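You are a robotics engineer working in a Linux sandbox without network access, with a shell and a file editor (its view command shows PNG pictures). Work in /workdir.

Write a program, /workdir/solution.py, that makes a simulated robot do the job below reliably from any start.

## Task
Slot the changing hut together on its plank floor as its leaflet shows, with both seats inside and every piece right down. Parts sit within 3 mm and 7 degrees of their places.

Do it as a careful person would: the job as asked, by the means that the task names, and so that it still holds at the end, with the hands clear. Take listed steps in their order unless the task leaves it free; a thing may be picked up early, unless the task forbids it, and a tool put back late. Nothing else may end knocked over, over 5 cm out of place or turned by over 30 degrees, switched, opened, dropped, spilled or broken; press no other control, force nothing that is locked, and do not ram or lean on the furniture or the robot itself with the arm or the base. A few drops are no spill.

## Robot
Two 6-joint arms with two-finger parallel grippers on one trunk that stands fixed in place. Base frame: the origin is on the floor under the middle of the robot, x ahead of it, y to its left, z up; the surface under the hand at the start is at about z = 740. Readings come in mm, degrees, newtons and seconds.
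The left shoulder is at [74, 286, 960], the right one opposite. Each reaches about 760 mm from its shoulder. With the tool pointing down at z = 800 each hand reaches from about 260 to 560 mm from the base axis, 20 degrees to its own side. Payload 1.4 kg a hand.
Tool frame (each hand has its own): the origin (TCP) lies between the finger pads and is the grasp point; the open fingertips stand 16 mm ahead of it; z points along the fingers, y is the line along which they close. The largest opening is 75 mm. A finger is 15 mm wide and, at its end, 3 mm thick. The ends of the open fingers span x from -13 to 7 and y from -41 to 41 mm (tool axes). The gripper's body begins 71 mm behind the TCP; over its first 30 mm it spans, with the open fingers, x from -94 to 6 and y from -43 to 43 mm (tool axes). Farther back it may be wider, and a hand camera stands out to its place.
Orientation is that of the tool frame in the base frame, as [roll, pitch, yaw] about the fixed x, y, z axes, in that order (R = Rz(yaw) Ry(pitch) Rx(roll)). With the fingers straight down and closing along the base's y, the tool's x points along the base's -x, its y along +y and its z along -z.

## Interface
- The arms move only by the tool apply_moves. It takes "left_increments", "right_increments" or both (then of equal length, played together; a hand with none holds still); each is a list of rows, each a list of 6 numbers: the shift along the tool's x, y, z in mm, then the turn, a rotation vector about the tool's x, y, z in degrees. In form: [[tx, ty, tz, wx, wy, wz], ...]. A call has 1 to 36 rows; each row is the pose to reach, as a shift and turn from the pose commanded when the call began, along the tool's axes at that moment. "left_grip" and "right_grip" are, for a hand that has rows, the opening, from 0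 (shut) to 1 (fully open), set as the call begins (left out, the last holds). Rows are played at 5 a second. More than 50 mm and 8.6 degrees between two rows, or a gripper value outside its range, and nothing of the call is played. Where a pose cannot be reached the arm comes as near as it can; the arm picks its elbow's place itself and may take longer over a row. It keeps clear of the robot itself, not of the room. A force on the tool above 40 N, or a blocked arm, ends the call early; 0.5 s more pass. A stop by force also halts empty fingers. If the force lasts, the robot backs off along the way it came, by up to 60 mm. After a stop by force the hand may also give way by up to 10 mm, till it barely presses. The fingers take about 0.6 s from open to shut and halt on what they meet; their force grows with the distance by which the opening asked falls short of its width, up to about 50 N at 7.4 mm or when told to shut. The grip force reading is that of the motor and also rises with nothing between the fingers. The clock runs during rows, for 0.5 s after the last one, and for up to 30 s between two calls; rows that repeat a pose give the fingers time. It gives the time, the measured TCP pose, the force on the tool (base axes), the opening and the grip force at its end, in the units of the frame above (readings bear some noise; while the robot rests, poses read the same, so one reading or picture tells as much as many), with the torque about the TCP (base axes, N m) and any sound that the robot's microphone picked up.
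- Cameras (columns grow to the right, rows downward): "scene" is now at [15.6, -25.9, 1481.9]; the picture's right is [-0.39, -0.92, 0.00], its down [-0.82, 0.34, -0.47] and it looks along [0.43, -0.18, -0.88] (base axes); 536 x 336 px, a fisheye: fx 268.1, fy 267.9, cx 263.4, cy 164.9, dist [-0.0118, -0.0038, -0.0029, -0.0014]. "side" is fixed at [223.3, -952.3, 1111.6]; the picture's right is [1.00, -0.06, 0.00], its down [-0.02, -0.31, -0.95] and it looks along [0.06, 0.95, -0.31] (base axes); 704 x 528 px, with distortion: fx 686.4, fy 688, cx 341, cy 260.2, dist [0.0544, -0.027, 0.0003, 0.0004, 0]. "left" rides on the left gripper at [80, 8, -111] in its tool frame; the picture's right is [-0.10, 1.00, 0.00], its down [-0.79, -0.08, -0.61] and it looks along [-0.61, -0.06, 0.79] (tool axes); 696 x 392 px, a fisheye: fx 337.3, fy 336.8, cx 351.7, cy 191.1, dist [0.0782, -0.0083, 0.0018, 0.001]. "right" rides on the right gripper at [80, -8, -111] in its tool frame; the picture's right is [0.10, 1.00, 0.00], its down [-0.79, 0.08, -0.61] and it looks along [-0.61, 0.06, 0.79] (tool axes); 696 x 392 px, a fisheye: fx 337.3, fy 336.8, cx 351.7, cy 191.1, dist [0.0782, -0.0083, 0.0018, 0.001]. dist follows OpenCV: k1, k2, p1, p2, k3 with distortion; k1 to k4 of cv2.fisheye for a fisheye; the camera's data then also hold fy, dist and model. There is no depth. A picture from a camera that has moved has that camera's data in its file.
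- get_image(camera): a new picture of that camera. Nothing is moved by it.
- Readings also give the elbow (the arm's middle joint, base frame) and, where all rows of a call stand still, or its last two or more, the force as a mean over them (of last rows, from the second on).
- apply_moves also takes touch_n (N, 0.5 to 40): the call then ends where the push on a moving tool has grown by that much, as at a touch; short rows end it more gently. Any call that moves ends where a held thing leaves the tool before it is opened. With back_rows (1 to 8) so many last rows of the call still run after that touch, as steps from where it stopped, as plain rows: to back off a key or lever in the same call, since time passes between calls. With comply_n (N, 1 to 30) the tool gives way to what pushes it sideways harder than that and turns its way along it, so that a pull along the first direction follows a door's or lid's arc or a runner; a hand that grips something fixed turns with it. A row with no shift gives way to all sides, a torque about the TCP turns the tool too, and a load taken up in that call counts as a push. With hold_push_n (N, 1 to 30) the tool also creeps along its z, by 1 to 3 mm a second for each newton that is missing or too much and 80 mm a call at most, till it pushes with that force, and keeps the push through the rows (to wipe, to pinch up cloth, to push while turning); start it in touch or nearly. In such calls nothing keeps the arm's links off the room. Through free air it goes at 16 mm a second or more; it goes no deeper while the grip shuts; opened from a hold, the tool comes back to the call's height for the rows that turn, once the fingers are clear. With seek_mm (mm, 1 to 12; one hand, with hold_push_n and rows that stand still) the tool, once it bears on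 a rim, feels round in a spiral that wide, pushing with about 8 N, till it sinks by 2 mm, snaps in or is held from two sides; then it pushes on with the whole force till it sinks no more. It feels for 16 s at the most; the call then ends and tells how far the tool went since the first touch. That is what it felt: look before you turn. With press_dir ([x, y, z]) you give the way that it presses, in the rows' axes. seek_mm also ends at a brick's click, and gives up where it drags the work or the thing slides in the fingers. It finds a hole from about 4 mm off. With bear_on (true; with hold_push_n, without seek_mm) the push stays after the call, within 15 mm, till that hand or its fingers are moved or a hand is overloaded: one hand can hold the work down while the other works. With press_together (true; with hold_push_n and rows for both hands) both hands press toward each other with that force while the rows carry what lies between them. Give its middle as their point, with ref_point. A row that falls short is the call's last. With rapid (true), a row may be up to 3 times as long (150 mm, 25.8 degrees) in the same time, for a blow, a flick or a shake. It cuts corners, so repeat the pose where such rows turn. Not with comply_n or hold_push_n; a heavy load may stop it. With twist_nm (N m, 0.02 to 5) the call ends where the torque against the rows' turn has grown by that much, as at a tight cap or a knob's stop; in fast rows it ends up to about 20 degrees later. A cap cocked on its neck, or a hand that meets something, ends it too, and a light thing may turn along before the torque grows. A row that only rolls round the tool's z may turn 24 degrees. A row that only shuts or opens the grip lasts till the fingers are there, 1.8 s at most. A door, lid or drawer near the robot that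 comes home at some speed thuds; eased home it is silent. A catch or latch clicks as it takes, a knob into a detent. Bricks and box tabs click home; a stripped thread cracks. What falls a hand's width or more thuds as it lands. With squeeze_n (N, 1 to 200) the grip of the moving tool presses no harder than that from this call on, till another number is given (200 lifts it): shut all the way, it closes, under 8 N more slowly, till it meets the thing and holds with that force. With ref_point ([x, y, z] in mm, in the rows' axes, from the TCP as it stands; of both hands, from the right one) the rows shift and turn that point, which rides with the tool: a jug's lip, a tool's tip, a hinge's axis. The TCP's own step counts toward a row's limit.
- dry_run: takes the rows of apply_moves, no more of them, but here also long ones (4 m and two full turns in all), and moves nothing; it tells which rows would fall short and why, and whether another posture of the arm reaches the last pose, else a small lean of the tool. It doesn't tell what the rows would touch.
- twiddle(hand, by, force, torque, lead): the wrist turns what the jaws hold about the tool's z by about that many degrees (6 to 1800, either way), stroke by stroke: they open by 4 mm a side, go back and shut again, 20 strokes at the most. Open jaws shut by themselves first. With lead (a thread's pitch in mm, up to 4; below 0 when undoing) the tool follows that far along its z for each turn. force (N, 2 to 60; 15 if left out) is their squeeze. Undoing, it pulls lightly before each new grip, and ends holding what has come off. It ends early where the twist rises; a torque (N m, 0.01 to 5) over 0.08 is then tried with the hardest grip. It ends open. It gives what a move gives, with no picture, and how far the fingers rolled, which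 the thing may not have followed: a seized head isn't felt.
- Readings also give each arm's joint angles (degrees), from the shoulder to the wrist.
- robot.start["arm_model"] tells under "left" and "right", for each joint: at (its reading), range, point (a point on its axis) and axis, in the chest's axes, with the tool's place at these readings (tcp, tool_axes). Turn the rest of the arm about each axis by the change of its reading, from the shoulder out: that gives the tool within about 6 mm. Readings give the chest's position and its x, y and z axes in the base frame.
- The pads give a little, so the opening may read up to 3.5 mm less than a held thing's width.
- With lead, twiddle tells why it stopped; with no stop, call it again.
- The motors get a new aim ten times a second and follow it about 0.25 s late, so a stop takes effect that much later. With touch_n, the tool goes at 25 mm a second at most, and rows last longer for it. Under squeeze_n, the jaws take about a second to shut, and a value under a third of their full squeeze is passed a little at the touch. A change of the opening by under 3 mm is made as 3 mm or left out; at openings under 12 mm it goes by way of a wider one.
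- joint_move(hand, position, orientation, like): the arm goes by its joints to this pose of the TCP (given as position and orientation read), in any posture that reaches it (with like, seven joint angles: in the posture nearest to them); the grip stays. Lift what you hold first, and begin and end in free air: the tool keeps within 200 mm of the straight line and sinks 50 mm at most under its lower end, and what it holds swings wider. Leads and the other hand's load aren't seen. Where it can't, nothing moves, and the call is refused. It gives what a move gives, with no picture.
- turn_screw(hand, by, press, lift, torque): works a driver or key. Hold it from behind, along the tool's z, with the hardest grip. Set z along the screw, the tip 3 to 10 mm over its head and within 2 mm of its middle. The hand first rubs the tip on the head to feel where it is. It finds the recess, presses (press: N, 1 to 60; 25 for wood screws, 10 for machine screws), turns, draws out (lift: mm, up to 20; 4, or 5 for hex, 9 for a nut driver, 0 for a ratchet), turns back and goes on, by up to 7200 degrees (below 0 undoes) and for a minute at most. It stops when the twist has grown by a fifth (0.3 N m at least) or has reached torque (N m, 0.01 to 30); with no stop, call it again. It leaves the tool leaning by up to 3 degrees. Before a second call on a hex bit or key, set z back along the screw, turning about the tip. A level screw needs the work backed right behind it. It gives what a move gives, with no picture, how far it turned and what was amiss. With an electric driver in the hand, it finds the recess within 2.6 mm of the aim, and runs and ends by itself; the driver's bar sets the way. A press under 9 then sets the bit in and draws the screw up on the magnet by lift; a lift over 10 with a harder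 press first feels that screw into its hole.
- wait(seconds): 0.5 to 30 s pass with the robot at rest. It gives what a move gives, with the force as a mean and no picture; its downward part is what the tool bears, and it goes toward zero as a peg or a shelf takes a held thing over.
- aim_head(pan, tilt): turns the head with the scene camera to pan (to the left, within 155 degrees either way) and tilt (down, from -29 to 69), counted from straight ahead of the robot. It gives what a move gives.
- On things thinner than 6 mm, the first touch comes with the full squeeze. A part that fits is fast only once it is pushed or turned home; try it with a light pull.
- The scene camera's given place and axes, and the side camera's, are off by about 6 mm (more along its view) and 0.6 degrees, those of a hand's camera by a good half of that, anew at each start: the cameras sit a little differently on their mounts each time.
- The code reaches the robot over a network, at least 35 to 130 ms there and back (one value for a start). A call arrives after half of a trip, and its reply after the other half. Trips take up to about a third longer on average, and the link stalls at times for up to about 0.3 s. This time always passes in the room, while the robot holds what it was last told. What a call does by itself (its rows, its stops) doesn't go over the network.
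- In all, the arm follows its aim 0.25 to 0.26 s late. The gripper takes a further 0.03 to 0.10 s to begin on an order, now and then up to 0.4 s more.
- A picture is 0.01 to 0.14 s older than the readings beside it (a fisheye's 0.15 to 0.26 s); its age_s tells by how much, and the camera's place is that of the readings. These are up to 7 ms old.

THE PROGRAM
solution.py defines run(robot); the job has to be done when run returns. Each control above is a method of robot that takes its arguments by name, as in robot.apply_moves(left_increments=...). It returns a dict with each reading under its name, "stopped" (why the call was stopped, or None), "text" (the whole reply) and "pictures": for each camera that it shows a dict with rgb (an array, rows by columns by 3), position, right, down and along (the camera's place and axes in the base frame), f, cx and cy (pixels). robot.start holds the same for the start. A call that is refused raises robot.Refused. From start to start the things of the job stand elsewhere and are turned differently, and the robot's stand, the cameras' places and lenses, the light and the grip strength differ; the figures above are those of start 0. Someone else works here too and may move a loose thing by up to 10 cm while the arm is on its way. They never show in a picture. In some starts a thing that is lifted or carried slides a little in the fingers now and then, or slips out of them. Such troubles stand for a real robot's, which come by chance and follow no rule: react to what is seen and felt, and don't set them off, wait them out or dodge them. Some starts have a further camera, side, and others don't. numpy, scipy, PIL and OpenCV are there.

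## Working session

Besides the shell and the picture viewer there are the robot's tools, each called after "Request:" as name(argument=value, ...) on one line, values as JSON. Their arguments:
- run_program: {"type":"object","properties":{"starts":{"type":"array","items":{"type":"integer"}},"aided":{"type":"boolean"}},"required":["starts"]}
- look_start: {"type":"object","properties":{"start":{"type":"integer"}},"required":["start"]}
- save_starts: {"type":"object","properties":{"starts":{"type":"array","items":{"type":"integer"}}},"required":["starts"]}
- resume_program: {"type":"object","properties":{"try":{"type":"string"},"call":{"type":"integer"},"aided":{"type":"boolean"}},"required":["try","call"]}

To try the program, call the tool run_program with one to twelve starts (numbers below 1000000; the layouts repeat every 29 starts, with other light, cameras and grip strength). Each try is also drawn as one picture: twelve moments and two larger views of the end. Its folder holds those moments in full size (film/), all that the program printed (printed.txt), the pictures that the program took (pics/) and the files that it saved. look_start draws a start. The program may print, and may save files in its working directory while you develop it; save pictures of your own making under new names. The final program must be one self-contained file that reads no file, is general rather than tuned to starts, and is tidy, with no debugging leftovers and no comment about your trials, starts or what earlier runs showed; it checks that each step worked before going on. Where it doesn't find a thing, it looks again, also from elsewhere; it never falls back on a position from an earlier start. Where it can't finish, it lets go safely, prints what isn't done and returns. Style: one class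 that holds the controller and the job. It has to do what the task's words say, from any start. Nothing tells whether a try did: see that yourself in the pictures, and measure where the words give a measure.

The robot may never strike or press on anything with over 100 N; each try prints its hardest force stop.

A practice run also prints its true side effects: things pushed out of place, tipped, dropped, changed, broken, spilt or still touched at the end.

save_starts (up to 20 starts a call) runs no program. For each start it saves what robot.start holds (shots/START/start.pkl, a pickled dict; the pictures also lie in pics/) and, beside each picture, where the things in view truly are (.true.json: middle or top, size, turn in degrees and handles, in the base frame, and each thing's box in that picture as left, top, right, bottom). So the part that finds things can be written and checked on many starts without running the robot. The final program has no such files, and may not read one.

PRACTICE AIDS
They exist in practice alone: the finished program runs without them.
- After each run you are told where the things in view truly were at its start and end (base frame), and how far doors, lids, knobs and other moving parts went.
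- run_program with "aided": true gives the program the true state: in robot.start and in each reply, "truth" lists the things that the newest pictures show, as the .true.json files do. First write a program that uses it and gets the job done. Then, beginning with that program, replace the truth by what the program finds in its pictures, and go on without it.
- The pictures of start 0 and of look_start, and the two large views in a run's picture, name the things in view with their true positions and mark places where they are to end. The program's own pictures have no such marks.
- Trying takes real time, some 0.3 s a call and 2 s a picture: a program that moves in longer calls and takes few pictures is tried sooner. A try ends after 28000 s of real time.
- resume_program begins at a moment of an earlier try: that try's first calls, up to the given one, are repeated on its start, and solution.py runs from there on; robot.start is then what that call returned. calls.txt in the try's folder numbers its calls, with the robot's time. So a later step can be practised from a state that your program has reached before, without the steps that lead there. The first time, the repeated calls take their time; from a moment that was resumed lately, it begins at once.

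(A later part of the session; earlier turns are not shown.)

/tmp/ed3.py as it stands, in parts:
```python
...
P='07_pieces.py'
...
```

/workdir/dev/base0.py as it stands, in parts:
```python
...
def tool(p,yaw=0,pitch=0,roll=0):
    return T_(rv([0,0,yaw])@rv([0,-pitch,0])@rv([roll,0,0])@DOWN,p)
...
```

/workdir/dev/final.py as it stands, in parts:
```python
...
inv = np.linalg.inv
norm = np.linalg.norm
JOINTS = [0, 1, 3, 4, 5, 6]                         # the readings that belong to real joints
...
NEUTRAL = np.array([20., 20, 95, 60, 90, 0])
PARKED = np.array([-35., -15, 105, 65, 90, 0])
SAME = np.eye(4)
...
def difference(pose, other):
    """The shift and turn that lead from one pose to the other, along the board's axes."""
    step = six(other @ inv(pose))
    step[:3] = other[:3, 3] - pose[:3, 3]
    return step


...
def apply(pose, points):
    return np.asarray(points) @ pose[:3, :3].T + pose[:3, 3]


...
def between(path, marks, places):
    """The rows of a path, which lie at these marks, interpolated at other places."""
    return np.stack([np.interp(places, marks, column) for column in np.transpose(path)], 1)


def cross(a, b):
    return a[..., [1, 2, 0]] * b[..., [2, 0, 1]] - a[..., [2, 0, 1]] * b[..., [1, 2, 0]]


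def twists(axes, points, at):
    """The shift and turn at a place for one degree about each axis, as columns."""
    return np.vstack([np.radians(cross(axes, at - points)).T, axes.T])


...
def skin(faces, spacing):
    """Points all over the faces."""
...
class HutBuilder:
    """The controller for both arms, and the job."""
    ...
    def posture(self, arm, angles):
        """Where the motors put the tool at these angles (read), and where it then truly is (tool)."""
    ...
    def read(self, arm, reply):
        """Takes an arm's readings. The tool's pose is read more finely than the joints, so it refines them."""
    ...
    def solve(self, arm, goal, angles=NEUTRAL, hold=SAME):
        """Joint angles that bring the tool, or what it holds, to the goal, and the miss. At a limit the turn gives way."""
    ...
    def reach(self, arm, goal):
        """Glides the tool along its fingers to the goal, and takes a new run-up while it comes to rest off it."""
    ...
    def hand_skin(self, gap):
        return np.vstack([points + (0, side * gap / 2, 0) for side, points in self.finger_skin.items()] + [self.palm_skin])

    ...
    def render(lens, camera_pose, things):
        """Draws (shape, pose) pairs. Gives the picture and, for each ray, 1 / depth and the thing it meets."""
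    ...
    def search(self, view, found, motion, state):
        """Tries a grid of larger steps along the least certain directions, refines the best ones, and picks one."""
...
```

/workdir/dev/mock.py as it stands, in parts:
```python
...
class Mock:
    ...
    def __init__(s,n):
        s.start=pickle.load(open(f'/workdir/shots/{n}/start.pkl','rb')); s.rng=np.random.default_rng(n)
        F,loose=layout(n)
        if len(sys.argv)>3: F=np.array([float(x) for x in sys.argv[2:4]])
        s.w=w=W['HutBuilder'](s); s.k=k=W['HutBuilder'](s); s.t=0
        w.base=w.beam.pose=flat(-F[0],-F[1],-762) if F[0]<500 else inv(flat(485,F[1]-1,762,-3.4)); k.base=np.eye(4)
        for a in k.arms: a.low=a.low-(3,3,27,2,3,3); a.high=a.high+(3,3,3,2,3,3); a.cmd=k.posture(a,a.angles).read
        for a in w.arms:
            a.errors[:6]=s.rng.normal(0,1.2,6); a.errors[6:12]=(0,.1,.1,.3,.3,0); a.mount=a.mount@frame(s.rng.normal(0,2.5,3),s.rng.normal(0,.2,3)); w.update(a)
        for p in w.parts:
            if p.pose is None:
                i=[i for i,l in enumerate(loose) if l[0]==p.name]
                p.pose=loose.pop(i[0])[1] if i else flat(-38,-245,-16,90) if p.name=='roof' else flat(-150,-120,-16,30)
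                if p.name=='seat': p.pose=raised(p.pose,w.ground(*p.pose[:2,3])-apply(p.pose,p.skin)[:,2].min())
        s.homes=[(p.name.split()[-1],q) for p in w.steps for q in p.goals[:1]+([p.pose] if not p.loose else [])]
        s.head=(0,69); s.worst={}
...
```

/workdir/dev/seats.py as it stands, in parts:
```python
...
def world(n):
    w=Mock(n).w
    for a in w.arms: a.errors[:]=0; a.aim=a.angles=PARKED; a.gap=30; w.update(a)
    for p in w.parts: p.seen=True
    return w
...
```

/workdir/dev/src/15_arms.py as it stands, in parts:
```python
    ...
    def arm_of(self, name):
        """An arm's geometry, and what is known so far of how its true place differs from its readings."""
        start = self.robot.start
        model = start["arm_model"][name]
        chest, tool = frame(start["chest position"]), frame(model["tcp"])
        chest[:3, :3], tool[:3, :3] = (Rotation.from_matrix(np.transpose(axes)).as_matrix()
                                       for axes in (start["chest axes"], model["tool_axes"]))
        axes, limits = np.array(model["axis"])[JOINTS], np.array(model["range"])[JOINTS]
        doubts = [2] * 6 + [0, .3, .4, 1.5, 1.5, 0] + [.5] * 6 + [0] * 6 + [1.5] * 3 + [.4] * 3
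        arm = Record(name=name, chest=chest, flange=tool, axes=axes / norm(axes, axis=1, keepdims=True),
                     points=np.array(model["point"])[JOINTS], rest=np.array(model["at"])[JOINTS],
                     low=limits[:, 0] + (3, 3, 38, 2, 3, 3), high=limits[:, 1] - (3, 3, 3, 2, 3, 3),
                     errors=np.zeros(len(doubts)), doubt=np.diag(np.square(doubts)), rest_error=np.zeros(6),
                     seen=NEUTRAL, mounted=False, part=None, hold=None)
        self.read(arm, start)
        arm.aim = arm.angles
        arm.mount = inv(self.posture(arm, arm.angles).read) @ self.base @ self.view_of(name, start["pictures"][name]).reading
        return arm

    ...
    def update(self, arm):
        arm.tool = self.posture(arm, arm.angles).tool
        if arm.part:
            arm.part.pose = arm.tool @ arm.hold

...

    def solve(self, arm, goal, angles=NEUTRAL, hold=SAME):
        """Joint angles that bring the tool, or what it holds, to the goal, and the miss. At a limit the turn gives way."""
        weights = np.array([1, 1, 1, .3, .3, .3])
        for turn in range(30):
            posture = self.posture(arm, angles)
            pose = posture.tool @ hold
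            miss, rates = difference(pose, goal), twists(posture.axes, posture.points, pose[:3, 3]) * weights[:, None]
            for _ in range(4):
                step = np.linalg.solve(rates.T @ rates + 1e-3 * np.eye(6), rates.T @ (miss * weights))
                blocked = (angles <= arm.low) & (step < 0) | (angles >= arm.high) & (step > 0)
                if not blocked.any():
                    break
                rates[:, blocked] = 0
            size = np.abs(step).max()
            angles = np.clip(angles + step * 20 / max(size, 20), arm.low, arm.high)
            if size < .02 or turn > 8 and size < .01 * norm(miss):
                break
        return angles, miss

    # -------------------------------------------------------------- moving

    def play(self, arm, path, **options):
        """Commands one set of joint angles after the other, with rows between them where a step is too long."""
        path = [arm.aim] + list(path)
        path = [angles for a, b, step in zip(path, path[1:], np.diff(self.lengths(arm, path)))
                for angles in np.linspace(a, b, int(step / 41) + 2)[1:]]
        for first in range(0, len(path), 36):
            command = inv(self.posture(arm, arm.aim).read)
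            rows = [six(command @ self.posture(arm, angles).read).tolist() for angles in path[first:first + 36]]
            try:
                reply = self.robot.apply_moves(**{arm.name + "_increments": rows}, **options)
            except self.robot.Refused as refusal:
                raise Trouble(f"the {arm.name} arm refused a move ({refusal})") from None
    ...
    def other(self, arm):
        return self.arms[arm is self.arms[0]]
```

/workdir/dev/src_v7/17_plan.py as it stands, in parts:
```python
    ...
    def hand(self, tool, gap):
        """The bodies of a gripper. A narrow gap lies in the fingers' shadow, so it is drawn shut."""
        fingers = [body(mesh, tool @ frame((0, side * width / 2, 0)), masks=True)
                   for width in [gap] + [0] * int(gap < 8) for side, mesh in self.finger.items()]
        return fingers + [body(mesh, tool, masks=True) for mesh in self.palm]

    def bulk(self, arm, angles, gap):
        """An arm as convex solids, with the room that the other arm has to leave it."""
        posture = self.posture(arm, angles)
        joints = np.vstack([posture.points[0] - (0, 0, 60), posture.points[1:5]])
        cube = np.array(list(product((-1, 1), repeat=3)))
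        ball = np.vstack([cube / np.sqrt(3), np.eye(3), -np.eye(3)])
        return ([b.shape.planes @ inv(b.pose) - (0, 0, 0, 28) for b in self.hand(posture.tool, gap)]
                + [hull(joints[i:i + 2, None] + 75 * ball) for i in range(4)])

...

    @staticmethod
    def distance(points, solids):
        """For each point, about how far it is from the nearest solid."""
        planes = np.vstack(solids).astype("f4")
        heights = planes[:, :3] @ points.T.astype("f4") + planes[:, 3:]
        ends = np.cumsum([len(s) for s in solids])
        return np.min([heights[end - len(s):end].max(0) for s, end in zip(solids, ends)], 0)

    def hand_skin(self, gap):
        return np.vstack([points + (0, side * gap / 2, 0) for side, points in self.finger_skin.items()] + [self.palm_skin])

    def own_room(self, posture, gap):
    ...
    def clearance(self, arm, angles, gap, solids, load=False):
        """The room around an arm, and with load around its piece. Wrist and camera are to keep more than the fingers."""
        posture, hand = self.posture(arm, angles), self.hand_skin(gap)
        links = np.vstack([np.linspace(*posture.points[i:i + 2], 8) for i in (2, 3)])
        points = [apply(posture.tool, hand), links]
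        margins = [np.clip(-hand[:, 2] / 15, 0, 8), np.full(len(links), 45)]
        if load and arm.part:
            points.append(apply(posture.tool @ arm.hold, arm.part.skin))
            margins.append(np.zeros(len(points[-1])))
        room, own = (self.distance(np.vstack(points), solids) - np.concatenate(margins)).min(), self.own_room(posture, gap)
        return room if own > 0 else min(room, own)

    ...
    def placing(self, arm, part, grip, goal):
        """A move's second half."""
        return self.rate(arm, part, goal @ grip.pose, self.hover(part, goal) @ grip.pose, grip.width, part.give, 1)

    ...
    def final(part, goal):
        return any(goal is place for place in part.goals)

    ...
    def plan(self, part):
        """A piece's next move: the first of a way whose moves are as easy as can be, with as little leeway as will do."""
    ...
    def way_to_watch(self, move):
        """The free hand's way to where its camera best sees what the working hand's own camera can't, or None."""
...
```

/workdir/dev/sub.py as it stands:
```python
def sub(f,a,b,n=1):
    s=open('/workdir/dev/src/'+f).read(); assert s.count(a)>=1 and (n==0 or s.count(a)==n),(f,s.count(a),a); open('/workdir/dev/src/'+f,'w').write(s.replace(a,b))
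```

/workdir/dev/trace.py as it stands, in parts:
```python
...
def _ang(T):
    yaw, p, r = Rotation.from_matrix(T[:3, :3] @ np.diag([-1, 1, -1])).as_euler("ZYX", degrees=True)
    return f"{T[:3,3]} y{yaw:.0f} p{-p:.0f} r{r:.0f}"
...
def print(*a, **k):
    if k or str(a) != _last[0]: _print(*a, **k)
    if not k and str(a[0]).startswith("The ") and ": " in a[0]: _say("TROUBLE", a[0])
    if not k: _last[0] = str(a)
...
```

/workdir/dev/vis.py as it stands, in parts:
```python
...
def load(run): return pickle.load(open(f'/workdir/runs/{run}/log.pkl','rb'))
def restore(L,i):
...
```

```bash
cd /workdir; cat > /tmp/k.py <<'E'
import sys
exec(open('dev/vis.py').read().split("if __name__")[0])
import glob
for run in ['027_start68','027_start51','027_start71','018_start52','018_start43','018_start55','022_start42','018_start46','016_start30']:
    try: L=load(run)
    except Exception as e: print(run,e); continue
    idx=[i for i,e in enumerate(L['log']) if e['kind']=='look']
    b=None; done=set()
    for i,j in zip(idx,idx[1:]):
        e=L['log'][i]
        for k,d in enumerate(e['state']['arms']):
            if d['angles'][2]<48 and ('left','right')[k] in e['arms']:
                key=(k,tuple((d['angles']/6).round()))
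                if key in done: continue
                done.add(key)
                b,_=restore(L,j); a=b.arms[k]
                if a.errors.shape!=(30,): continue
                p=b.posture(a,d['angles']); err=difference(p.read,p.tool)
                a.errors=a.errors*0; a.rest_error=a.rest_error*0; a.low=a.low-(10,10,50,30,10,10); a.high=a.high+30
                q,m=b.solve(a,p.tool,d['angles'])
                print(run,i,'lr'[k],d['angles'],'aim',d['aim'][2:4],'err',err,'true',q[1:4],round(norm(m[:3]),1))
E
python /tmp/k.py | cut -c1-200 | head -70
```

```text
027_start68 191 r [ -9.8  61.5  33.4  75.9 100.9  78.2] aim [33.1 78.9] err [ 1.2  3.9 -2.5  2.1  3.8 -1.4] true [71.6 13.7 87.6] 0.0
027_start68 243 r [-11.4  57.0  27.7  74.2  79.0 -94.7] aim [27.0 77.5] err [-19.0   4.7 -17.2   3.2   4.7  -1.5] true [55.9 32.2 75.8] 0.0
027_start51 142 r [ -8.0  67.4  26.6  86.4  57.1 -93.9] aim [27.0 86.0] err [-1.1 -0.9 -1.8 -0.5  0.0 -0.7] true [65.3 31.1 83.5] 0.0
027_start51 158 r [ 23.2  63.3  24.8  77.8  57.4 -63.1] aim [27.0 76.7] err [-1.4  2.1 -4.2 -0.6  0.1 -0.5] true [62.2 27.8 75.7] 0.0
027_start51 169 r [ 24.1  61.6  27.9  76.2  61.1 -62.7] aim [27.7 76.3] err [-0.5  1.3 -3.7 -0.5  0.1 -0.7] true [61.0 29.8 74.7] 0.0
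027_start51 175 r [ 24.4  61.9  33.4  71.1  61.5 -62.5] aim [33.5 71.2] err [-0.4  0.5 -2.8 -0.5 -0.1 -0.8] true [61.1 35.4 69.4] 0.0
027_start51 179 r [ 24.4  59.5  43.5  62.6  62.0 -62.0] aim [44.0 61.7] err [-0.8  2.2 -3.0 -0.8  0.0 -0.8] true [59.6 43.7 62.0] 0.0
027_start51 183 r [ 23.3  58.3  43.0  63.7  58.1 -62.6] aim [42.4 64.5] err [-0.8  3.6 -4.1 -0.9  0.2 -0.6] true [59.0 42.5 63.5] 0.0
027_start71 15 r [  2.3  67.8  25.9  84.5  79.4 -81.8] aim [27.0 83.9] err [ 1.6  4.0  8.0 -0.2 -1.9  5.5] true [63.7 32.2 81.4] 0.0
027_start71 77 r [ 21.7  67.4  42.4  63.8  64.5 -53.5] aim [43.2 62.4] err [ 3.5  1.2  9.8  0.4 -4.0  4.8] true [64.2 46.3 61.5] 0.0
027_start71 81 r [ 22.3  73.8  26.2  76.6  65.8 -54.9] aim [27.0 76.0] err [ 4.0  1.8  9.1  0.6 -3.8  5.0] true [69.5 32.4 73.1] 0.0
027_start71 174 r [ -9.7  68.3  24.4  87.3  61.5 -85.5] aim [27.0 86.0] err [ 2.7  0.4  6.5 -0.3 -3.6  4.9] true [64.1 31.1 83.7] 0.0
027_start71 186 r [ 20.8  59.2  28.9  76.5  62.8 -55.4] aim [27.0 77.6] err [ 1.9  3.2 10.2 -0.1 -4.4  4.8] true [56.2 32.4 74.4] 0.0
027_start71 190 r [ 20.3  63.5  29.2  75.0  62.9 -56.3] aim [31.1 73.8] err [ 2.5  2.9  9.5  0.1 -4.2  4.8] true [60.2 33.4 72.5] 0.0
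027_start71 194 r [ 20.3  60.1  41.8  64.6  61.2 -55.9] aim [42.8 63.6] err [ 2.5 -3.2 10.5  0.6 -4.5  4.6] true [55.9 47.5 61.4] 0.0
027_start71 198 r [ 21.0  64.7  29.4  74.1  63.0 -56.5] aim [29.3 74.5] err [ 3.0 -3.0  9.0  0.5 -4.2  4.6] true [59.7 37.2 69.8] 0.0
027_start71 204 r [ 20.7  61.2  42.3  64.3  63.1 -57.1] aim [42.5 64.4] err [ 3.2  1.4  9.3  0.1 -4.2  4.7] true [58.5 45.4 62.3] 0.0
027_start71 210 r [ 18.0  56.3  44.6  67.8  62.6 -59.9] aim [44.4 67.9] err [ 2.6  2.9  9.5 -0.0 -4.2  4.8] true [53.9 46.9 66.2] 0.0
027_start71 401 l [ 25.9  59.6  30.3  66.6  42.0 -54.6] aim [32.6 65.6] err [-7.9  0.1 10.5 -0.3 -4.6  0.1] true [48.8 48.6 54.5] 0.0
027_start71 405 l [ 25.9  57.0  39.7  58.3  41.1 -54.5] aim [39.5 58.8] err [-5.5 -0.7 12.7 -0.3 -4.5  0.3] true [49.0 52.4 49.1] 0.0
027_start71 410 l [ 25.4  56.3  38.8  59.6  39.5 -54.4] aim [38.1 60.7] err [-7.3 -2.4 11.9 -0.3 -4.7  0.0] true [47.9 52.3 49.9] 0.0
027_start71 414 l [ 25.6  54.6  45.8  53.9  39.3 -54.0] aim [45.8 54.4] err [-4.9 -0.9 12.7 -0.3 -4.5  0.4] true [47.5 56.5 45.6] 0.0
027_start71 419 l [ 25.6  57.8  34.8  61.7  39.5 -54.1] aim [36.5 61.7] err [-6.9 -0.5 11.9 -0.3 -4.6  0.2] true [48.6 49.9 51.2] 0.0
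027_start71 423 l [ 26.0  55.5  44.7  55.1  40.3 -53.8] aim [44.8 55.1] err [-5.3 -1.6 12.2 -0.3 -4.4  0.4] true [48.3 55.8 46.5] 0.0
027_start71 431 l [ 20.3  53.1  42.5  65.5  38.6 -61.8] aim [42.9 65.4] err [-5.1  1.2 10.9 -0.1 -4.3  0.2] true [45.6 53.8 57.3] 0.0
018_start52 14 l [61.1 71.7 32.8 85.6 75.1 20.6] aim [32.1 86.0] err [ -6.7 -17.7  -4.2  -4.3  -4.7  -4.7] true [68.3 38.4 77.9] 0.0
018_start52 184 r [  78.4   72.8   26.2   56.7  107.5 -107.6] aim [27.0 56.3] err [ 2.5 -8.7  0.6 -4.5 -1.3  2.4] true [74.7 21.5 62.6] 0.0
018_start52 208 r [  79.2   69.6   27.4   59.0  107.7 -102.3] aim [27.0 59.1] err [ 1.5 -7.5  2.5 -4.1 -1.7  2.3] true [70.8 24.1 63.8] 0.0
018_start52 222 r [  78.8   67.4   29.7   59.7  106.3 -102.0] aim [27.0 60.2] err [ 0.7 -8.1 -0.8 -4.4 -1.6  2.4] true [68.6 27.1 64.1] 0.0
018_start52 349 r [ 80.9  61.2  33.0  64.8 107.7 -99.9] aim [32.9 63.6] err [17.1  3.6  3.4 -4.0 -1.7  0.6] true [70.8 13.8 74.7] 0.0
018_start52 365 r [69.9 51.0 22.9 79.9 88.7  2.7] aim [27.0 76.9] err [15.0 -2.2 -0.2 -3.6 -1.5  0.2] true [55.6 13.8 84.1] 0.1
018_start52 376 r [70.4 55.4 24.7 75.4 88.2  1.9] aim [27.0 73.0] err [16.6 -1.0  2.3 -3.5 -1.5  0.3] true [60.3 14.6 79.9] 0.1
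018_start52 409 r [70.4 53.9 25.9 74.9 88.2  2.0] aim [27.0 73.5] err [15.5 -1.6 -1.0 -4.2 -1.3  0.3] true [59.6 14.9 80.3] 0.2
018_start52 420 r [70.4 54.3 27.6 74.6 88.1  1.9] aim [27.0 73.3] err [16.8  1.2  7.9 -2.7 -1.9  0.2] true [60.2 14.2 80.6] 0.1
018_start43 33 l [ 22.2  59.1  47.7  78.3  97.7 111.0] aim [48.4 77.9] err [ 1.0  0.6  3.0  0.9 -1.4  1.4] true [57.7 49.5 77.1] 0.0
018_start43 38 l [ 60.6  71.9  28.4  51.4  61.8 -58.8] aim [27.0 52.4] err [-1.3  2.1 -5.0  0.9 -0.6  1.9] true [69.8 33.5 48.1] 0.0
018_start43 161 l [24.0 69.3 26.6 70.3 82.4 30.5] aim [27.0 69.7] err [-1.2  0.0  0.8  1.0 -0.9  1.7] true [66.1 32.6 66.9] 0.0
018_start43 236 l [23.9 73.3 26.8 70.5 80.2 30.3] aim [27.0 70.0] err [-0.5  1.7 -0.1  1.3 -1.0  1.7] true [69.8 33.4 66.6] 0.0
018_start43 239 l [23.6 76.6 24.9 68.9 78.7 29.9] aim [27.0 67.7] err [-0.2  1.2 -0.0  1.2 -1.0  1.7] true [72.8 32.3 64.6] 0.0
018_start43 243 l [22.4 68.5 28.9 73.5 78.5 28.6] aim [27.0 74.1] err [-0.8  0.6  0.4  1.2 -0.9  1.7] true [65.4 34.5 70.3] 0.0
018_start43 247 l [31.4 67.0 31.7 70.7 99.3 33.6] aim [32.9 70.0] err [-1.7 -1.3  1.3  0.7 -1.4  1.6] true [64.7 36.0 68.2] 0.0
018_start43 272 l [ 61.0  71.5  35.2  85.7 104.6 -28.2] aim [34.4 86.0] err [-1.2 -2.5 -1.9  0.0 -2.5  1.2] true [71.2 36.4 84.3] 0.0
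018_start43 360 l [ 57.4  70.2  44.2  83.6  99.5 -33.4] aim [44.6 83.4] err [-1.5 -1.0 -1.8  0.4 -2.8  1.2] true [69.3 46.4 81.5] 0.0
018_start43 363 l [ 57.4  76.3  38.1  85.9 100.2 -33.7] aim [36.9 86.0] err [-2.7 -0.9 -2.4  0.5 -2.9  0.9] true [75.0 41.4 83.2] 0.0
018_start43 365 l [ 57.0  75.3  40.0  84.6  99.6 -33.9] aim [39.9 83.2] err [-2.4 -1.5 -2.1  0.5 -3.0  1.0] true [74.1 42.9 82.1] 0.0
018_start43 367 l [ 56.9  74.7  41.1  84.0  99.3 -33.9] aim [40.7 82.8] err [-2.3 -1.6 -2.0  0.4 -3.1  1.1] true [73.6 43.8 81.5] 0.0
018_start43 371 l [ 58.2  68.1  40.8  85.6  99.3 -33.8] aim [39.9 86.0] err [-1.9 -1.5 -2.2  0.3 -2.7  1.4] true [67.3 43.1 83.5] 0.0
018_start43 433 r [  7.2  64.4  29.3  69.4  53.4 -65.5] aim [27.0 69.9] err [-0.4 -1.6  2.1  0.5 -0.5  0.3] true [63.2 31.3 68.4] 0.0
018_start43 487 r [ -4.0  67.4  32.1  83.9  41.8 -93.7] aim [27.8 86.0] err [ 0.7 -1.5  1.6  1.0 -0.8 -0.1] true [66.5 33.8 82.8] 0.0
018_start43 501 r [ 27.8  59.5  32.5  63.6  42.4 -64.8] aim [27.0 66.0] err [-1.0 -0.8  0.8 -0.0 -0.5  0.5] true [58.7 33.7 63.2] 0.0
018_start43 504 r [ 27.5  65.6  29.6  62.9  42.2 -66.7] aim [27.0 65.1] err [ 1.0 -0.7 -0.1 -0.1 -0.4 -0.1] true [64.9 30.8 62.0] 0.0
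018_start43 508 r [ 27.5  63.7  27.8  66.0  42.5 -65.2] aim [27.0 66.3] err [ 1.1 -1.0 -0.4  0.0 -0.3  0.3] true [64.3 26.8 66.7] 0.0
018_start43 512 r [ 27.6  67.1  27.0  65.6  41.9 -66.4] aim [27.0 65.5] err [ 1.0 -0.6 -0.6  0.1 -0.2  0.4] true [68.3 24.7 67.0] 0.0
018_start43 527 r [ 27.4  69.6  24.4  64.9  39.3 -66.3] aim [27.0 62.3] err [ 1.5 -4.7  1.2  0.4 -0.4 -0.1] true [67.5 28.5 62.9] 0.0
018_start43 533 r [ 27.7  68.9  26.2  62.7  39.4 -65.5] aim [27.0 62.1] err [ 1.6 -8.2  1.6  0.6 -0.5  0.2] true [66.4 30.9 60.9] 0.0
018_start43 551 r [ 28.6  63.5  27.4  63.3  42.1 -61.2] aim [27.0 63.0] err [ 0.6 -4.7 -0.6  0.1 -0.4  0.1] true [61.8 30.8 61.8] 0.0
018_start43 554 r [ 28.3  66.3  27.1  59.4  41.5 -60.9] aim [27.0 60.5] err [ 1.1 -5.1  0.1  0.3 -0.4  0.1] true [64.5 30.7 57.8] 0.0
018_start43 562 r [ 28.3  68.3  25.3  60.6  41.7 -61.5] aim [27.0 60.5] err [ 2.1 -2.9 -0.2  0.0 -0.3  0.3] true [69.3 23.5 62.0] 0.0
018_start43 580 r [ 27.7  69.7  26.9  58.8  39.4 -61.5] aim [27.0 58.9] err [  2.5 -12.2   0.9   0.8  -0.4   0.3] true [67.0 32.3 57.0] 0.0
018_start43 586 r [ 27.8  68.1  30.5  56.3  39.0 -60.8] aim [27.0 58.6] err [  2.1 -15.3   1.3   1.0  -0.6   0.4] true [64.7 37.0 54.2] 0.0
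018_start43 592 r [ 28.1  69.7  29.6  56.0  38.5 -61.7] aim [27.0 58.7] err [  3.3 -10.0  -0.3   0.9  -0.1   0.7] true [69.8 29.8 57.2] 0.0
018_start43 596 r [ 28.0  69.2  28.5  58.6  38.9 -62.2] aim [27.0 59.8] err [ 2.3 -8.7 -0.3  0.6 -0.3  0.8] true [69.3 28.5 59.9] 0.0
018_start43 602 r [ 27.9  73.3  27.7  56.8  38.9 -63.4] aim [27.0 57.3] err [ 3.4 -2.9 -0.4  0.0 -0.2  0.1] true [75.4 23.5 59.4] 0.0
018_start43 612 r [ 22.7  67.7  29.9  64.5  38.0 -70.3] aim [27.0 66.3] err [ 2.3  1.2  0.9  0.1 -0.2  0.5] true [71.3 22.5 68.8] 0.0
018_start43 629 r [ 36.1  61.2  27.5  81.5  62.8 -63.5] aim [27.7 80.8] err [ 1.2 -1.3 -1.0  0.1  0.0  0.5] true [61.7 26.7 82.1] 0.0
018_start43 634 r [ 35.9  54.4  46.9  66.6  63.4 -63.3] aim [46.8 66.6] err [ 1.8 -2.5  0.0 -0.0 -0.1  0.4] true [54.6 46.5 67.2] 0.0
018_start43 1245 r [ 56.4  39.5  36.8  83.1 118.2  51.6] aim [40.3 80.6] err [-3.3  2.6 -3.1 -0.9  0.4  0.6] true [40.8 35.1 84.4] 0.0
018_start43 1249 l [ 36.9  29.3  45.1  85.7 100.2  33.2] aim [44.5 86.0] err [-6.9 -0.1  0.9  0.2 -2.1  1.8] true [25.5 51.0 82.5] 0.0
018_start43 1277 r [ 56.3  38.1  39.3  81.6 118.4  51.8] aim [40.3 80.6] err [-2.1  2.6 -2.9 -0.9  0.6  0.5] true [40.0 36.4 83.6] 0.0
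018_start43 1293 r [ 56.3  38.4  38.5  81.8 118.2  51.5] aim [40.3 80.6] err [-3.2  2.3 -3.0 -0.9  0.4  0.6] true [39.5 37.2 82.9] 0.0
```

```bash
cd /workdir; cat > /tmp/m.py <<'E'
import sys,re,glob
exec(open('dev/vis.py').read().split("if __name__")[0])
def parts(b,arm,q,gap):
    p=b.posture(arm,q); P=p.points
    return dict(up=np.linspace(P[1],P[2],20),fore=np.linspace(P[2],P[3],20),wr=np.linspace(P[3],P[4],8),
      pal=apply(p.read,np.linspace((-44,0,-200),(-44,0,-70),10)),tip=apply(p.read,np.linspace((-44,0,-70),(0,0,16),8)),cam=apply(p.read,[(89,0,-121)])),p
ev=[];non=[]
for f in sorted(glob.glob('runs/0[12]*/trace.txt')):
    if int(f[5:8]) not in(16,18,22,27): continue
    hits=[(int(m[1]),m[2],m[3]) for m in re.finditer(r"!! (\d+) None \['(\w+) hand out of reach.*other arm; short by ([\d.]+)",open(f).read())]
    try: L=load(f.split('/')[1])
    except Exception: continue
    b=HutBuilder(Record(start=L['start'])); b.base=SAME
    for e in L['log']:
        if e['kind']!='call': continue
        q=[np.array(e['r'][n+'_joint angles'])[JOINTS] for n in('left','right')]
        h=[x for x in hits if x[0]==e['n']]
        if not h and (e['n']%2 or min(abs(x[0]+35) for x in q)<3): continue
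        (A,pa),(B,pb)=[parts(b,a,x,0) for a,x in zip(b.arms,q)]
        D=sorted((cdist(A[i],B[j]).min(),i,j) for i in A for j in B)
        g=[e['r'][n+'_finger_gap'] for n in('left','right')]
        S=cdist(apply(pa.read,b.hand_skin(g[0])),apply(pb.read,b.hand_skin(g[1]))).min()
        (ev if h else non).append((f[5:16],e['n'],h and h[0][1:],[(round(d),i,j) for d,i,j in D[:3]],round(S)))
for x in ev: print(*x)
print()
seen=set()
for x in sorted(non,key=lambda x:x[3][0][0]):
    if (x[0],x[1]//30) in seen: continue
    seen.add((x[0],x[1]//30)); print(*x)
    if len(seen)>25: break
E
python /tmp/m.py
```

```text
018_start52 398 ('left', '11.0') [(78, 'up', 'wr'), (98, 'up', 'pal'), (115, 'up', 'fore')] 83
018_start67 392 ('left', '22.0') [(137, 'wr', 'fore'), (165, 'pal', 'fore'), (166, 'tip', 'fore')] 75
022_start67 424 ('left', '23.0') [(136, 'wr', 'fore'), (164, 'pal', 'fore'), (165, 'tip', 'fore')] 73
027_start51 186 ('right', '6.0') [(144, 'wr', 'fore'), (147, 'wr', 'up'), (177, 'pal', 'fore')] 123
027_start53 30 ('left', '11.0') [(150, 'tip', 'fore'), (157, 'pal', 'fore'), (162, 'wr', 'fore')] 105
027_start53 383 ('left', '15.0') [(137, 'wr', 'fore'), (162, 'pal', 'fore'), (163, 'tip', 'fore')] 74
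027_start56 96 ('left', '8.0') [(145, 'tip', 'cam'), (150, 'wr', 'fore'), (170, 'wr', 'up')] 99
027_start71 372 ('right', '15.0') [(137, 'fore', 'wr'), (155, 'fore', 'pal'), (155, 'fore', 'tip')] 74

027_start57 214 [] [(112, 'tip', 'cam'), (140, 'pal', 'cam'), (194, 'tip', 'tip')] 69
027_start56 102 [] [(115, 'tip', 'cam'), (125, 'pal', 'cam'), (178, 'tip', 'tip')] 50
027_start57 206 [] [(115, 'tip', 'cam'), (129, 'pal', 'cam'), (180, 'tip', 'tip')] 61
027_start56 122 [] [(120, 'tip', 'cam'), (142, 'pal', 'cam'), (190, 'tip', 'tip')] 68
016_start38 34 [] [(127, 'tip', 'cam'), (132, 'pal', 'cam'), (171, 'tip', 'tip')] 46
027_start53 74 [] [(128, 'tip', 'cam'), (150, 'pal', 'cam'), (190, 'tip', 'tip')] 77
016_start38 308 [] [(129, 'wr', 'tip'), (155, 'wr', 'pal'), (157, 'pal', 'tip')] 103
018_start59 142 [] [(131, 'cam', 'tip'), (172, 'wr', 'pal'), (172, 'wr', 'tip')] 82
027_start53 134 [] [(131, 'cam', 'tip'), (170, 'cam', 'pal'), (175, 'wr', 'pal')] 89
022_start42 66 [] [(132, 'tip', 'cam'), (165, 'pal', 'wr'), (165, 'tip', 'wr')] 84
027_start51 124 [] [(133, 'cam', 'tip'), (182, 'cam', 'pal'), (184, 'pal', 'pal')] 86
016_start39 202 [] [(136, 'cam', 'tip'), (173, 'cam', 'pal'), (180, 'wr', 'pal')] 85
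027_start51 152 [] [(136, 'cam', 'tip'), (178, 'cam', 'pal'), (207, 'pal', 'pal')] 96
027_start53 384 [] [(137, 'wr', 'fore'), (162, 'pal', 'fore'), (163, 'tip', 'fore')] 74
027_start56 76 [] [(137, 'wr', 'fore'), (155, 'tip', 'pal'), (155, 'tip', 'tip')] 63
027_start71 64 [] [(138, 'tip', 'cam'), (187, 'pal', 'pal'), (187, 'tip', 'pal')] 96
022_start46 290 [] [(139, 'tip', 'tip'), (145, 'tip', 'pal'), (172, 'pal', 'pal')] 47
027_start51 476 [] [(139, 'tip', 'tip'), (143, 'pal', 'tip'), (184, 'pal', 'pal')] 73
027_start56 400 [] [(139, 'wr', 'fore'), (164, 'tip', 'pal'), (164, 'tip', 'tip')] 74
027_start57 382 [] [(139, 'wr', 'fore'), (167, 'pal', 'fore'), (170, 'tip', 'fore')] 73
018_start47 50 [] [(140, 'tip', 'cam'), (187, 'pal', 'cam'), (213, 'tip', 'pal')] 97
022_start42 166 [] [(140, 'cam', 'tip'), (180, 'pal', 'pal'), (180, 'pal', 'tip')] 91
022_start46 316 [] [(140, 'tip', 'tip'), (145, 'tip', 'pal'), (173, 'pal', 'pal')] 47
022_start46 648 [] [(140, 'tip', 'wr'), (147, 'tip', 'pal'), (152, 'tip', 'fore')] 58
027_start51 484 [] [(140, 'tip', 'tip'), (145, 'pal', 'tip'), (182, 'pal', 'pal')] 73
027_start57 392 [] [(140, 'wr', 'fore'), (168, 'pal', 'fore'), (171, 'tip', 'fore')] 74
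```

```bash
cd /workdir; grep -h TROUBLE runs/0{16,18,22,27}_*/trace.txt | sed -E 's/^\[[^]]*\] TROUBLE The //; s/\(stopped.*//' | sort | uniq -c | sort -rn | head -50; grep -h "!!" runs/0{16,18,22,27}_*/trace.txt | grep -v "out of reach\|force on the tool" | cut -c1-250 | head; python - <<'E'
import re,glob
for f in sorted(glob.glob('runs/0[12]*/trace.txt')):
    if int(f[5:8]) not in(16,18,22,27): continue
    first=False
    for l in open(f):
        if 'PLAN' in l: name=re.search(r'PLAN c\d+ (.*?) (left|right)',l)[1]; first=True
        m=re.search(r'\| ([\d.]+/\d+) inhand \[([^]]*)\]',l)
        if m and first:
            first=False; v=list(map(float,m[2].split()))
            if max(map(abs,v[:3]))>6 or max(map(abs,v[3:]))>6: print(f[5:16],l[1:6],name,m[1],v)
E
```

```text
     17 flag: it does not sit right.
     16 flag: the flag is not to be seen.
     16 fence: the plain wall is not to be seen.
      8 seat: no hand can take it to its place.
      8 seat: it does not slip in.
      8 roof: the plain wall is not to be seen.
      8 purple door: the plain wall is not to be seen.
      8 plain wall: the plain wall is not to be seen.
      8 pink door: the plain wall is not to be seen.
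      8 flag: the plain wall is not to be seen.
      8 fence: the purple door is not to be seen.
      8 doorway wall: the plain wall is not to be seen.
      8 doorway wall: it does not sit right.
      7 roof: it does not sit right.
      5 seat: it is no longer where it was seen.
      5 purple door: it does not slip in.
      4 seat: the left arm stopped short (out of reach).
      4 roof: the purple door is not to be seen.
      4 roof: the flag is not to be seen.
      4 purple door: the purple door is not to be seen.
      4 purple door: no hand can take it to its place.
      4 pink door: the purple door is not to be seen.
      4 flag: the purple door is not to be seen.
      3 seat: the work board or the plank floor has moved.
      3 seat: the right arm stopped short (out of reach).
      3 seat: it does not sit right.
      3 roof: the left arm stopped short (out of reach).
      3 plain wall: the right arm stopped short 
      3 plain wall: the right arm did not get where it was sent.
      3 flag: the work board or the plank floor has moved.
      3 flag: it does not slip in.
      3 fence: the work board or the plank floor has moved.
      2 seat: the left arm stopped short 
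      2 purple door: something is in the fingers' way.
      2 plain wall: it does not slip in.
      2 flag: the roof has moved.
      2 fence: it does not slip in.
      1 seat: the fingers missed it.
      1 roof: it does not slip in.
      1 purple door: the right arm stopped short (out of reach).
      1 purple door: the left arm stopped short (out of reach).
      1 purple door: the left arm stopped short 
      1 purple door: the fingers missed it.
      1 plain wall: the work board or the plank floor has moved.
      1 plain wall: the right arm stopped short (out of reach).
      1 plain wall: the fingers missed it.
      1 plain wall: it does not sit right.
      1 pink door: it does not sit right.
      1 gable: it does not sit right.
      1 fence: the right arm stopped short (out of reach).
[   80| 125]   !! 27 stopped in row 3 (left hand): the held thing left the tool; the commanded pose is now the measured one []
016_start30   494 plain wall 0.85/542 [2.6, 0.1, 1.1, 0.1, -10.0, 0.3]
016_start38   692 fence 0.56/78 [-8.9, 0.3, -8.9, 0.1, -1.1, -0.1]
016_start38   878 roof 0.82/424 [2.8, 0.1, 16.7, 1.7, -0.1, 0.1]
018_start34  1007 purple door 1.00/112 [-2.6, 0.2, 8.5, -0.4, -1.1, 0.1]
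018_start43   291 seat 0.86/111 [-0.7, -0.2, -3.2, 0.4, -13.2, -0.1]
018_start43   562 seat 0.52/161 [-2.6, 0.9, 7.0, -0.6, -1.1, 1.2]
022_start42   607 plain wall 0.92/642 [-5.2, -0.3, -7.6, -0.1, 0.1, -0.3]
022_start45    94 seat 0.98/96 [-2.2, -0.9, 0.8, -6.4, -0.6, -0.9]
022_start67   194 seat 0.93/122 [-3.2, -0.0, 7.5, 0.8, 0.4, -1.4]
022_start69   229 seat 0.95/112 [-6.2, -0.2, 2.2, -5.6, 7.8, 0.0]
027_start57    99 seat 0.74/97 [-0.4, -0.5, 1.0, -7.3, -0.3, 0.4]
027_start75   819 doorway wall 0.77/109 [7.7, -0.3, 0.1, -0.3, -1.2, 0.1]
```

```bash
cd /workdir; grep -l "held thing left" runs/0*/trace.txt; f=$(grep -l "held thing left" runs/0*/trace.txt | tail -1); grep -B9 -A14 "held thing left" $f | grep -v opening | sed -E 's/^\[ *([0-9]+)\|[ 0-9]*\]/\1/; s/  +/ /g; s/\[ /[/g; s/ ([lr]\??) ([0-9.\/,R]+) \[[^]]*\]/ \1 \2/g; s/-0\.0/0/g' | cut -c1-170; grep -c . /dev/null; grep -l "sound" runs/0*/trace.txt; grep -h "no longer where" -B2 runs/0{16,18,22,27}_*/trace.txt | grep look | sed -E 's/  +/ /g; s/ ([lr]\??) ([0-9.\/,R]+) \[[^]]*\]/ \1 \2/g' | cut -c1-130
```

```text
runs/016_start40/trace.txt
61 PLAN c20 seat left final=True cost 6.0 w46 from [-164.2 -212.0 22.0] y39 p-15 r0 to [53.1 34.9 25.6] y-0 p-15 r0 (12.9s)
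67 route left -> [-152.0 -202.2 79.9] y39 p-15 r0 top 85 (0.0s)
69 look#19 c23 l 0.94/433,1.00/51 | 0.98/61 moved [0.0 0.1 0.7 0.1 0 0.2] togoal [-248.8 216.7 -3.0 0.2 0.0 39.0]
72 !! 24 None ["left hand out of reach, approached as far as the arm can: row 9 (row 9: the arm would meet the robot's body; short by 8.0 mm and 0.0 degrees)"]
73 TROUBLE The seat: the left arm stopped short (out of reach).
73 PLAN c25 seat left final=True cost 1.7 w20 from [-157.7 -224.7 17.0] y-51 p-0 r-0 to [50.2 20.9 20.0] y-90 p-0 r0 (4.8s)
79 route left -> [-141.6 -211.7 73.3] y-51 p-0 r-20 top 89 (0.1s)
80 !! 27 stopped in row 3 (left hand): the held thing left the tool; the commanded pose is now the measured one []
81 TROUBLE The seat: the left arm stopped short (stopped in row 3 (left hand): the held thing left the tool; the commanded pose is now the measured one).
81 PLAN c28 seat left final=True cost 0.7 w20 from [-166.5 -213.8 17.0] y-51 p-0 r-0 to [50.2 34.9 20.0] y-90 p-0 r0 (4.7s)
86 route left -> [-150.4 -200.8 73.3] y-51 p-0 r-20 top 89 (0.4s)
92 look#27 c31 l 1.00/203,0.82/436 | 0.89/84 moved [1.5 -0.6 -3.4 -1.0 -0.4 3.3] togoal [-247.2 216.8 -6.4 -0.6 -0.7 42.3]
95 glide c32 e67 off [0.0 0.5 -0.1] F [-0.8 1.2 -0.6]
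97 shut c33 gap 19.0
100 glide c35 e67 off [-1.4 2.6 -3.8] F [-2.3 4.3 -1.8] togoal [-244.9 218.5 19.6 18.5 6.1 42.1]
100 route left -> [49.9 35.1 46.4] y-90 p-0 r0 top 110 (0.4s)
105 vantage [3.9 -176.1 147.5] y80 p40 r-0 (2.1s)
113 look#35 c40 r 0.98/190,0.97/775 l 1.00/179,0.96/1637 | 0.77/75 inhand [0.8 0.1 -1.3 -0.4 0.1 0] togoal [-1.7 2.7 30.8 0.0 -0.3 0.5]
117 glide c41 e87 off [-2.1 -0.4 -0.9] F [-1.9 0.2 -0.5] togoal [-0.2 2.3 15.1 0.3 -0.3 0]
122 shake c42 e88 off [-0.4 0.3 7.0] F [-2.7 -0.1 3.4] togoal [0.3 0.4 2.0 0 -0.1 0.2]
122 look#38 c44 r 0.97/166,0.97/743 l 1.00/168,0.95/1815 | 0.81/64 inhand [0.1 -0.2 0.2 0.0 -0.8 -0.2] togoal [0.1 0.9 1.7 0.1 0.6 0.3]
130 shake c45 e88 off [-0.9 0 7.4] F [-1.1 0.6 2.9] togoal [0.1 0.8 1.4 -0.3 -0.3 0.2]
0
[ 64| 123] look#13 c17 r 0.95/117,1.00/107 | 0.13/30 moved [-0.0 0.0 0.0 0.0 0.0 0.0] togoal [-296.3 218.2 -6.7 -0.0 -0.0 13.2]
[ 83| 149] look#19 c23 r 0.89/101,1.00/102 | 0.00/24 moved [0.0 0.0 0.0 0.0 0.0 0.0] togoal [-294.9 218.0 -4.9 -0.7 -0.0 12.2]
[ 431| 991] look#139 c167 r 0.97/272,0.93/1154 | 0.18/65 moved [0.0 0.0 0.0 0.0 0.0 0.0] togoal [-0.7 1.2 24.0 0.5 0.3 0.3]
[ 157| 285] look#44 c55 r 0.98/227,0.92/365 | 0.00/0 moved [0.0 0.0 0.0 0.0 0.0 0.0] togoal [-125.0 207.3 -5.7 -0.0 0.0 -3.9]
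[ 169| 301] look#50 c61 r 0.98/251,0.95/402 | 0.00/0 moved [0.0 0.0 0.0 0.0 0.0 0.0] togoal [-124.9 206.9 -5.6 -1.2 0.5 -3.8]
```

```bash
cd /workdir; cat > /tmp/m2.py <<'E'
import sys,re,glob
exec(open('dev/vis.py').read().split("if __name__")[0])
data=[]
for f in sorted(glob.glob('runs/0[12]*/trace.txt')):
    if int(f[5:8]) not in(16,18,22,27): continue
    hits=[int(m[1]) for m in re.finditer(r"!! (\d+) None \['(\w+) hand out of reach.*other arm; short by ([\d.]+)",open(f).read())]
    try: L=load(f.split('/')[1])
    except Exception: continue
    b=HutBuilder(Record(start=L['start'])); b.base=SAME
    for e in L['log']:
        if e['kind']!='call': continue
        q=[np.array(e['r'][n+'_joint angles'])[JOINTS] for n in('left','right')]
        h=e['n'] in hits
        if not h and (min(abs(x[0]+35) for x in q)<3 or any(0<e['n']-k<4 for k in hits)): continue
        P=[b.posture(a,x) for a,x in zip(b.arms,q)]
        data.append((f[5:16],e['n'],h,[(p.points,p.axes,p.read) for p in P]))
pickle.dump(data,open('/tmp/arms.pkl','wb'))
E
python /tmp/m2.py; cat > /tmp/m3.py <<'E'
import pickle,numpy as np
from scipy.spatial.distance import cdist
np.set_printoptions(precision=0, suppress=True, linewidth=200)
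D=pickle.load(open('/tmp/arms.pkl','rb'))
ev=[d for d in D if d[2]]; non=[d for d in D if not d[2]][::3]
def dist(d,off,up=0):
    r=[]
    for A,B in (d[3],d[3][::-1]):
        Q=A[0][4]-off*A[1][4]
        r.append(cdist([Q],np.vstack([np.linspace(*B[0][1:3],15),np.linspace(*B[0][2:4],15)])).min())
    return min(r)
for off in -40,0,30,60,90:
    print(off,np.array([dist(d,off) for d in ev]),np.sort([dist(d,off) for d in non])[[0,3,10,20,40]])
for d in ev:
    for A,B in (d[3],d[3][::-1]):
        F=np.linspace(*B[0][2:4],21); k=cdist([A[0][4]],F).argmin()
        v=F[k]-A[0][4]
        if np.linalg.norm(v)<175: print(d[:2],k,v,'in wrist axes',np.array([v@-A[1][4],v@A[1][3],v@np.cross(A[1][3],A[1][4])]))
E
python /tmp/m3.py
```

```text
-40 [100. 100.  99. 107. 137. 101. 116. 173.] [ 98. 100. 104. 107. 116.]
0 [ 78. 137. 136. 144. 162. 137. 150. 137.] [137. 140. 142. 146. 151.]
30 [ 69. 165. 164. 172. 184. 165. 177. 110.] [120. 122. 126. 133. 145.]
60 [ 68. 194. 193. 201. 208. 193. 205.  87.] [ 91.  94.  97. 107. 122.]
90 [ 76. 223. 222. 230. 234. 222. 234.  68.] [ 62.  66.  70.  83. 102.]
('018_start67', 392) 8 [  72. -111.  -34.] in wrist axes [-128.   17.   44.]
('022_start67', 424) 8 [  71. -111.  -33.] in wrist axes [-128.   17.   43.]
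('027_start51', 186) 3 [  69. -124.  -25.] in wrist axes [-135.    1.   50.]
('027_start53', 30) 5 [  48. -121.  -96.] in wrist axes [-114.  -20.  113.]
('027_start53', 383) 8 [  72. -109.  -38.] in wrist axes [-126.   17.   49.]
('027_start56', 96) 6 [  43. -137.  -45.] in wrist axes [-134.  -34.   59.]
('027_start71', 372) 8 [ 52. 114. -55.] in wrist axes [123.  15. -57.]
```

```bash
cd /workdir; cat > /tmp/p.py <<'E'
import sys; sys.path.insert(0,'dev')
from sub import sub
sub('15_arms.py',"(3, 3, 38, 2, 3, 3), high=limits[:, 1] - (3, 3, 3, 2, 3, 3)","(3, 3, 31, 2, 3, 3), high=limits[:, 1] - (3, 3, 3, 2, 3, 3)")
s=open('dev/src/15_arms.py').read()
a=s.index('    def solve(self'); b=s.index('    # -------------------------------------------------------------- moving')
s=s[:a]+'''    def solve(self, arm, goal, angles=NEUTRAL, hold=SAME):
        """Joint angles that bring the tool, or what it holds, to the goal, and the miss.

        The joints truly stand otherwise than they are read, and they have to be within their limits both ways.
        """
        angles, reached = self.descend(arm, "tool", goal, angles, hold)
        if (np.minimum(angles - arm.low, arm.high - angles) < (8, 8, 30, 15, 8, 8)).any():
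            possible = self.descend(arm, "read", reached, angles, hold)[1]
            if norm(difference(reached, possible)) > .3:
                angles, reached = self.descend(arm, "tool", possible, angles, hold)
        return angles, difference(reached, goal)

    def descend(self, arm, kind, goal, angles, hold):
        """The angles that bring this kind of pose nearest to the goal, and that pose. At a limit the turn gives way."""
        weights = np.array([1, 1, 1, .3, .3, .3])
        for turn in range(30):
            posture = self.posture(arm, angles)
            pose = getattr(posture, kind) @ hold
            miss, rates = difference(pose, goal), twists(posture.axes, posture.points, pose[:3, 3]) * weights[:, None]
            for _ in range(4):
                step = np.linalg.solve(rates.T @ rates + 1e-3 * np.eye(6), rates.T @ (miss * weights))
                blocked = (angles <= arm.low) & (step < 0) | (angles >= arm.high) & (step > 0)
                if not blocked.any():
                    break
                rates[:, blocked] = 0
            size = np.abs(step).max()
            angles = np.clip(angles + step * 20 / max(size, 20), arm.low, arm.high)
            if size < .02 or turn > 8 and size < .01 * norm(miss):
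                break
        return angles, pose

'''+s[b:]
open('dev/src/15_arms.py','w').write(s)
sub('17_plan.py','''    def bulk(self, arm, angles, gap):
        """An arm as convex solids, with the room that the other arm has to leave it."""
        posture = self.posture(arm, angles)
        joints = np.vstack([posture.points[0] - (0, 0, 60), posture.points[1:5]])
''','''    @staticmethod
    def skeleton(posture):
        """An arm's foot, shoulder, elbow and wrist, and the end of the motor that stands out from the wrist."""
        points, axis = posture.points, posture.axes[4]
        return np.vstack([points[0] - (0, 0, 60), points[1:4], points[4] + axis * (axis @ (points[4] - points[5]))])

    def bulk(self, arm, angles, gap):
        """An arm as convex solids, with the room that the other arm has to leave it."""
        posture = self.posture(arm, angles)
        joints = self.skeleton(posture)
''')
sub('17_plan.py',"links = np.vstack([np.linspace(*posture.points[i:i + 2], 8) for i in (2, 3)])","links = between(self.skeleton(posture), range(5), np.linspace(2, 4, 15))")
E
python /tmp/p.py; sed -i 's/a.low=a.low-(3,3,27,2,3,3)/a.low=a.low-(3,3,20,2,3,3)/' dev/mock.py; dev/build.sh
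cat > dev/watch.py <<'E'
# watch.py PATTERN [N...]: how well the watcher sees
import re
exec(open('/workdir/dev/seats.py').read().split("def chain")[0])
pat,args=args[0],args[1:]
for n in map(int,args or range(29)):
    w=world(n); out=f"{n} {inv(w.base)[:2,3].round().astype(int)}"
    for p in w.steps:
        if re.search(pat,p.name):
            for k in range(3):
                m=w.plan(p); a=m.arm
                if w.final(p,m.goal): break
                p.pose=m.goal
            pl=w.placing(a,p,m.grip,m.goal)
            a.aim=a.angles=pl.postures[1]; a.part=p; a.hold=inv(m.grip.pose); a.gap=m.grip.width; w.update(a)
            t=time.time(); path=w.way_to_watch(m); t=time.time()-t; o=w.other(a)
            out+=f"  {p.name[:3].upper()} {a.name[0]}{_ang(m.goal@m.grip.pose).split(']')[1].split()[0]}"
            if path is None: out+=" NONE"
            else:
                cam=w.posture(o,path[-1]).tool@o.mount; s=apply(m.goal,p.skin.mean(0))-cam[:3,3]
                things=[(p.shape,m.goal)]+[(b.shape,b.pose) for b in w.hand(m.goal@m.grip.pose,3)+w.hand(w.posture(o,path[-1]).tool,75)+[q for q in w.parts if q is not p]]
                px=(w.render(w.lenses[o.name],cam,things)[2]==0).sum()//4
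                out+=f" f{abs(s@m.goal[:3,1])/norm(s):.2f} d{norm(s):.0f} px{px} {t:.0f}s"
            a.part=None; a.aim=a.angles=PARKED; a.gap=30
        p.pose=p.goals[0]; p.loose=False
    print(out,flush=True)
E
(python dev/watch.py 'wall' 0 4 7 6 8 2 > /tmp/w1.txt 2>&1 &); python dev/watch.py 'wall' 25 10 20 12 14 1 3; sleep 15; cat /tmp/w1.txt
```

```text
25 [410 -30]  PLA ry90 f0.78 d332 px4705 3s  DOO ry90 f0.76 d391 px3861 3s
10 [ 460 -130]  PLA ry90 f0.78 d392 px2971 2s  DOO ry90 f0.76 d391 px3865 2s
20 [460 -80]  PLA ry90 f0.78 d392 px2968 2s  DOO ry90 f0.78 d391 px4220 3s
12 [460 -30]  PLA ry90 f0.78 d332 px4694 3s  DOO ry90 f0.78 d331 px6008 3s
14 [460  70]  PLA ry90 f0.86 d333 px7759 3s  DOO ry90 f0.88 d331 px6835 3s
1 [485 -81]  PLA ry90 f0.78 d332 px4694 2s  DOO ry90 f0.78 d391 px4218 2s
3 [485 -31]  PLA ry90 f0.88 d392 px5851 2s  DOO ry90 f0.78 d331 px5975 3s
0 [ 360 -130]  PLA ry-90 f0.78 d392 px3301 3s  DOO ry90 f0.53 d391 px2743 2s
4 [360 -80]  PLA ry90 f0.76 d392 px2208 4s  DOO ry90 f0.13 d391 px529 2s
7 [360 -30]  PLA ry90 f0.75 d393 px2355 3s  DOO ry90 f0.76 d391 px3871 3s
6 [360  20]  PLA ry90 f0.78 d332 px4701 3s  DOO ry90 f0.18 d391 px818 3s
8 [360  70]  PLA ry90 f0.88 d332 px7574 4s  DOO ry90 f0.62 d396 px2825 3s
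2 [410 -80]  PLA ry90 f0.78 d332 px4590 3s  DOO ry90 f0.76 d391 px3872 3s
```

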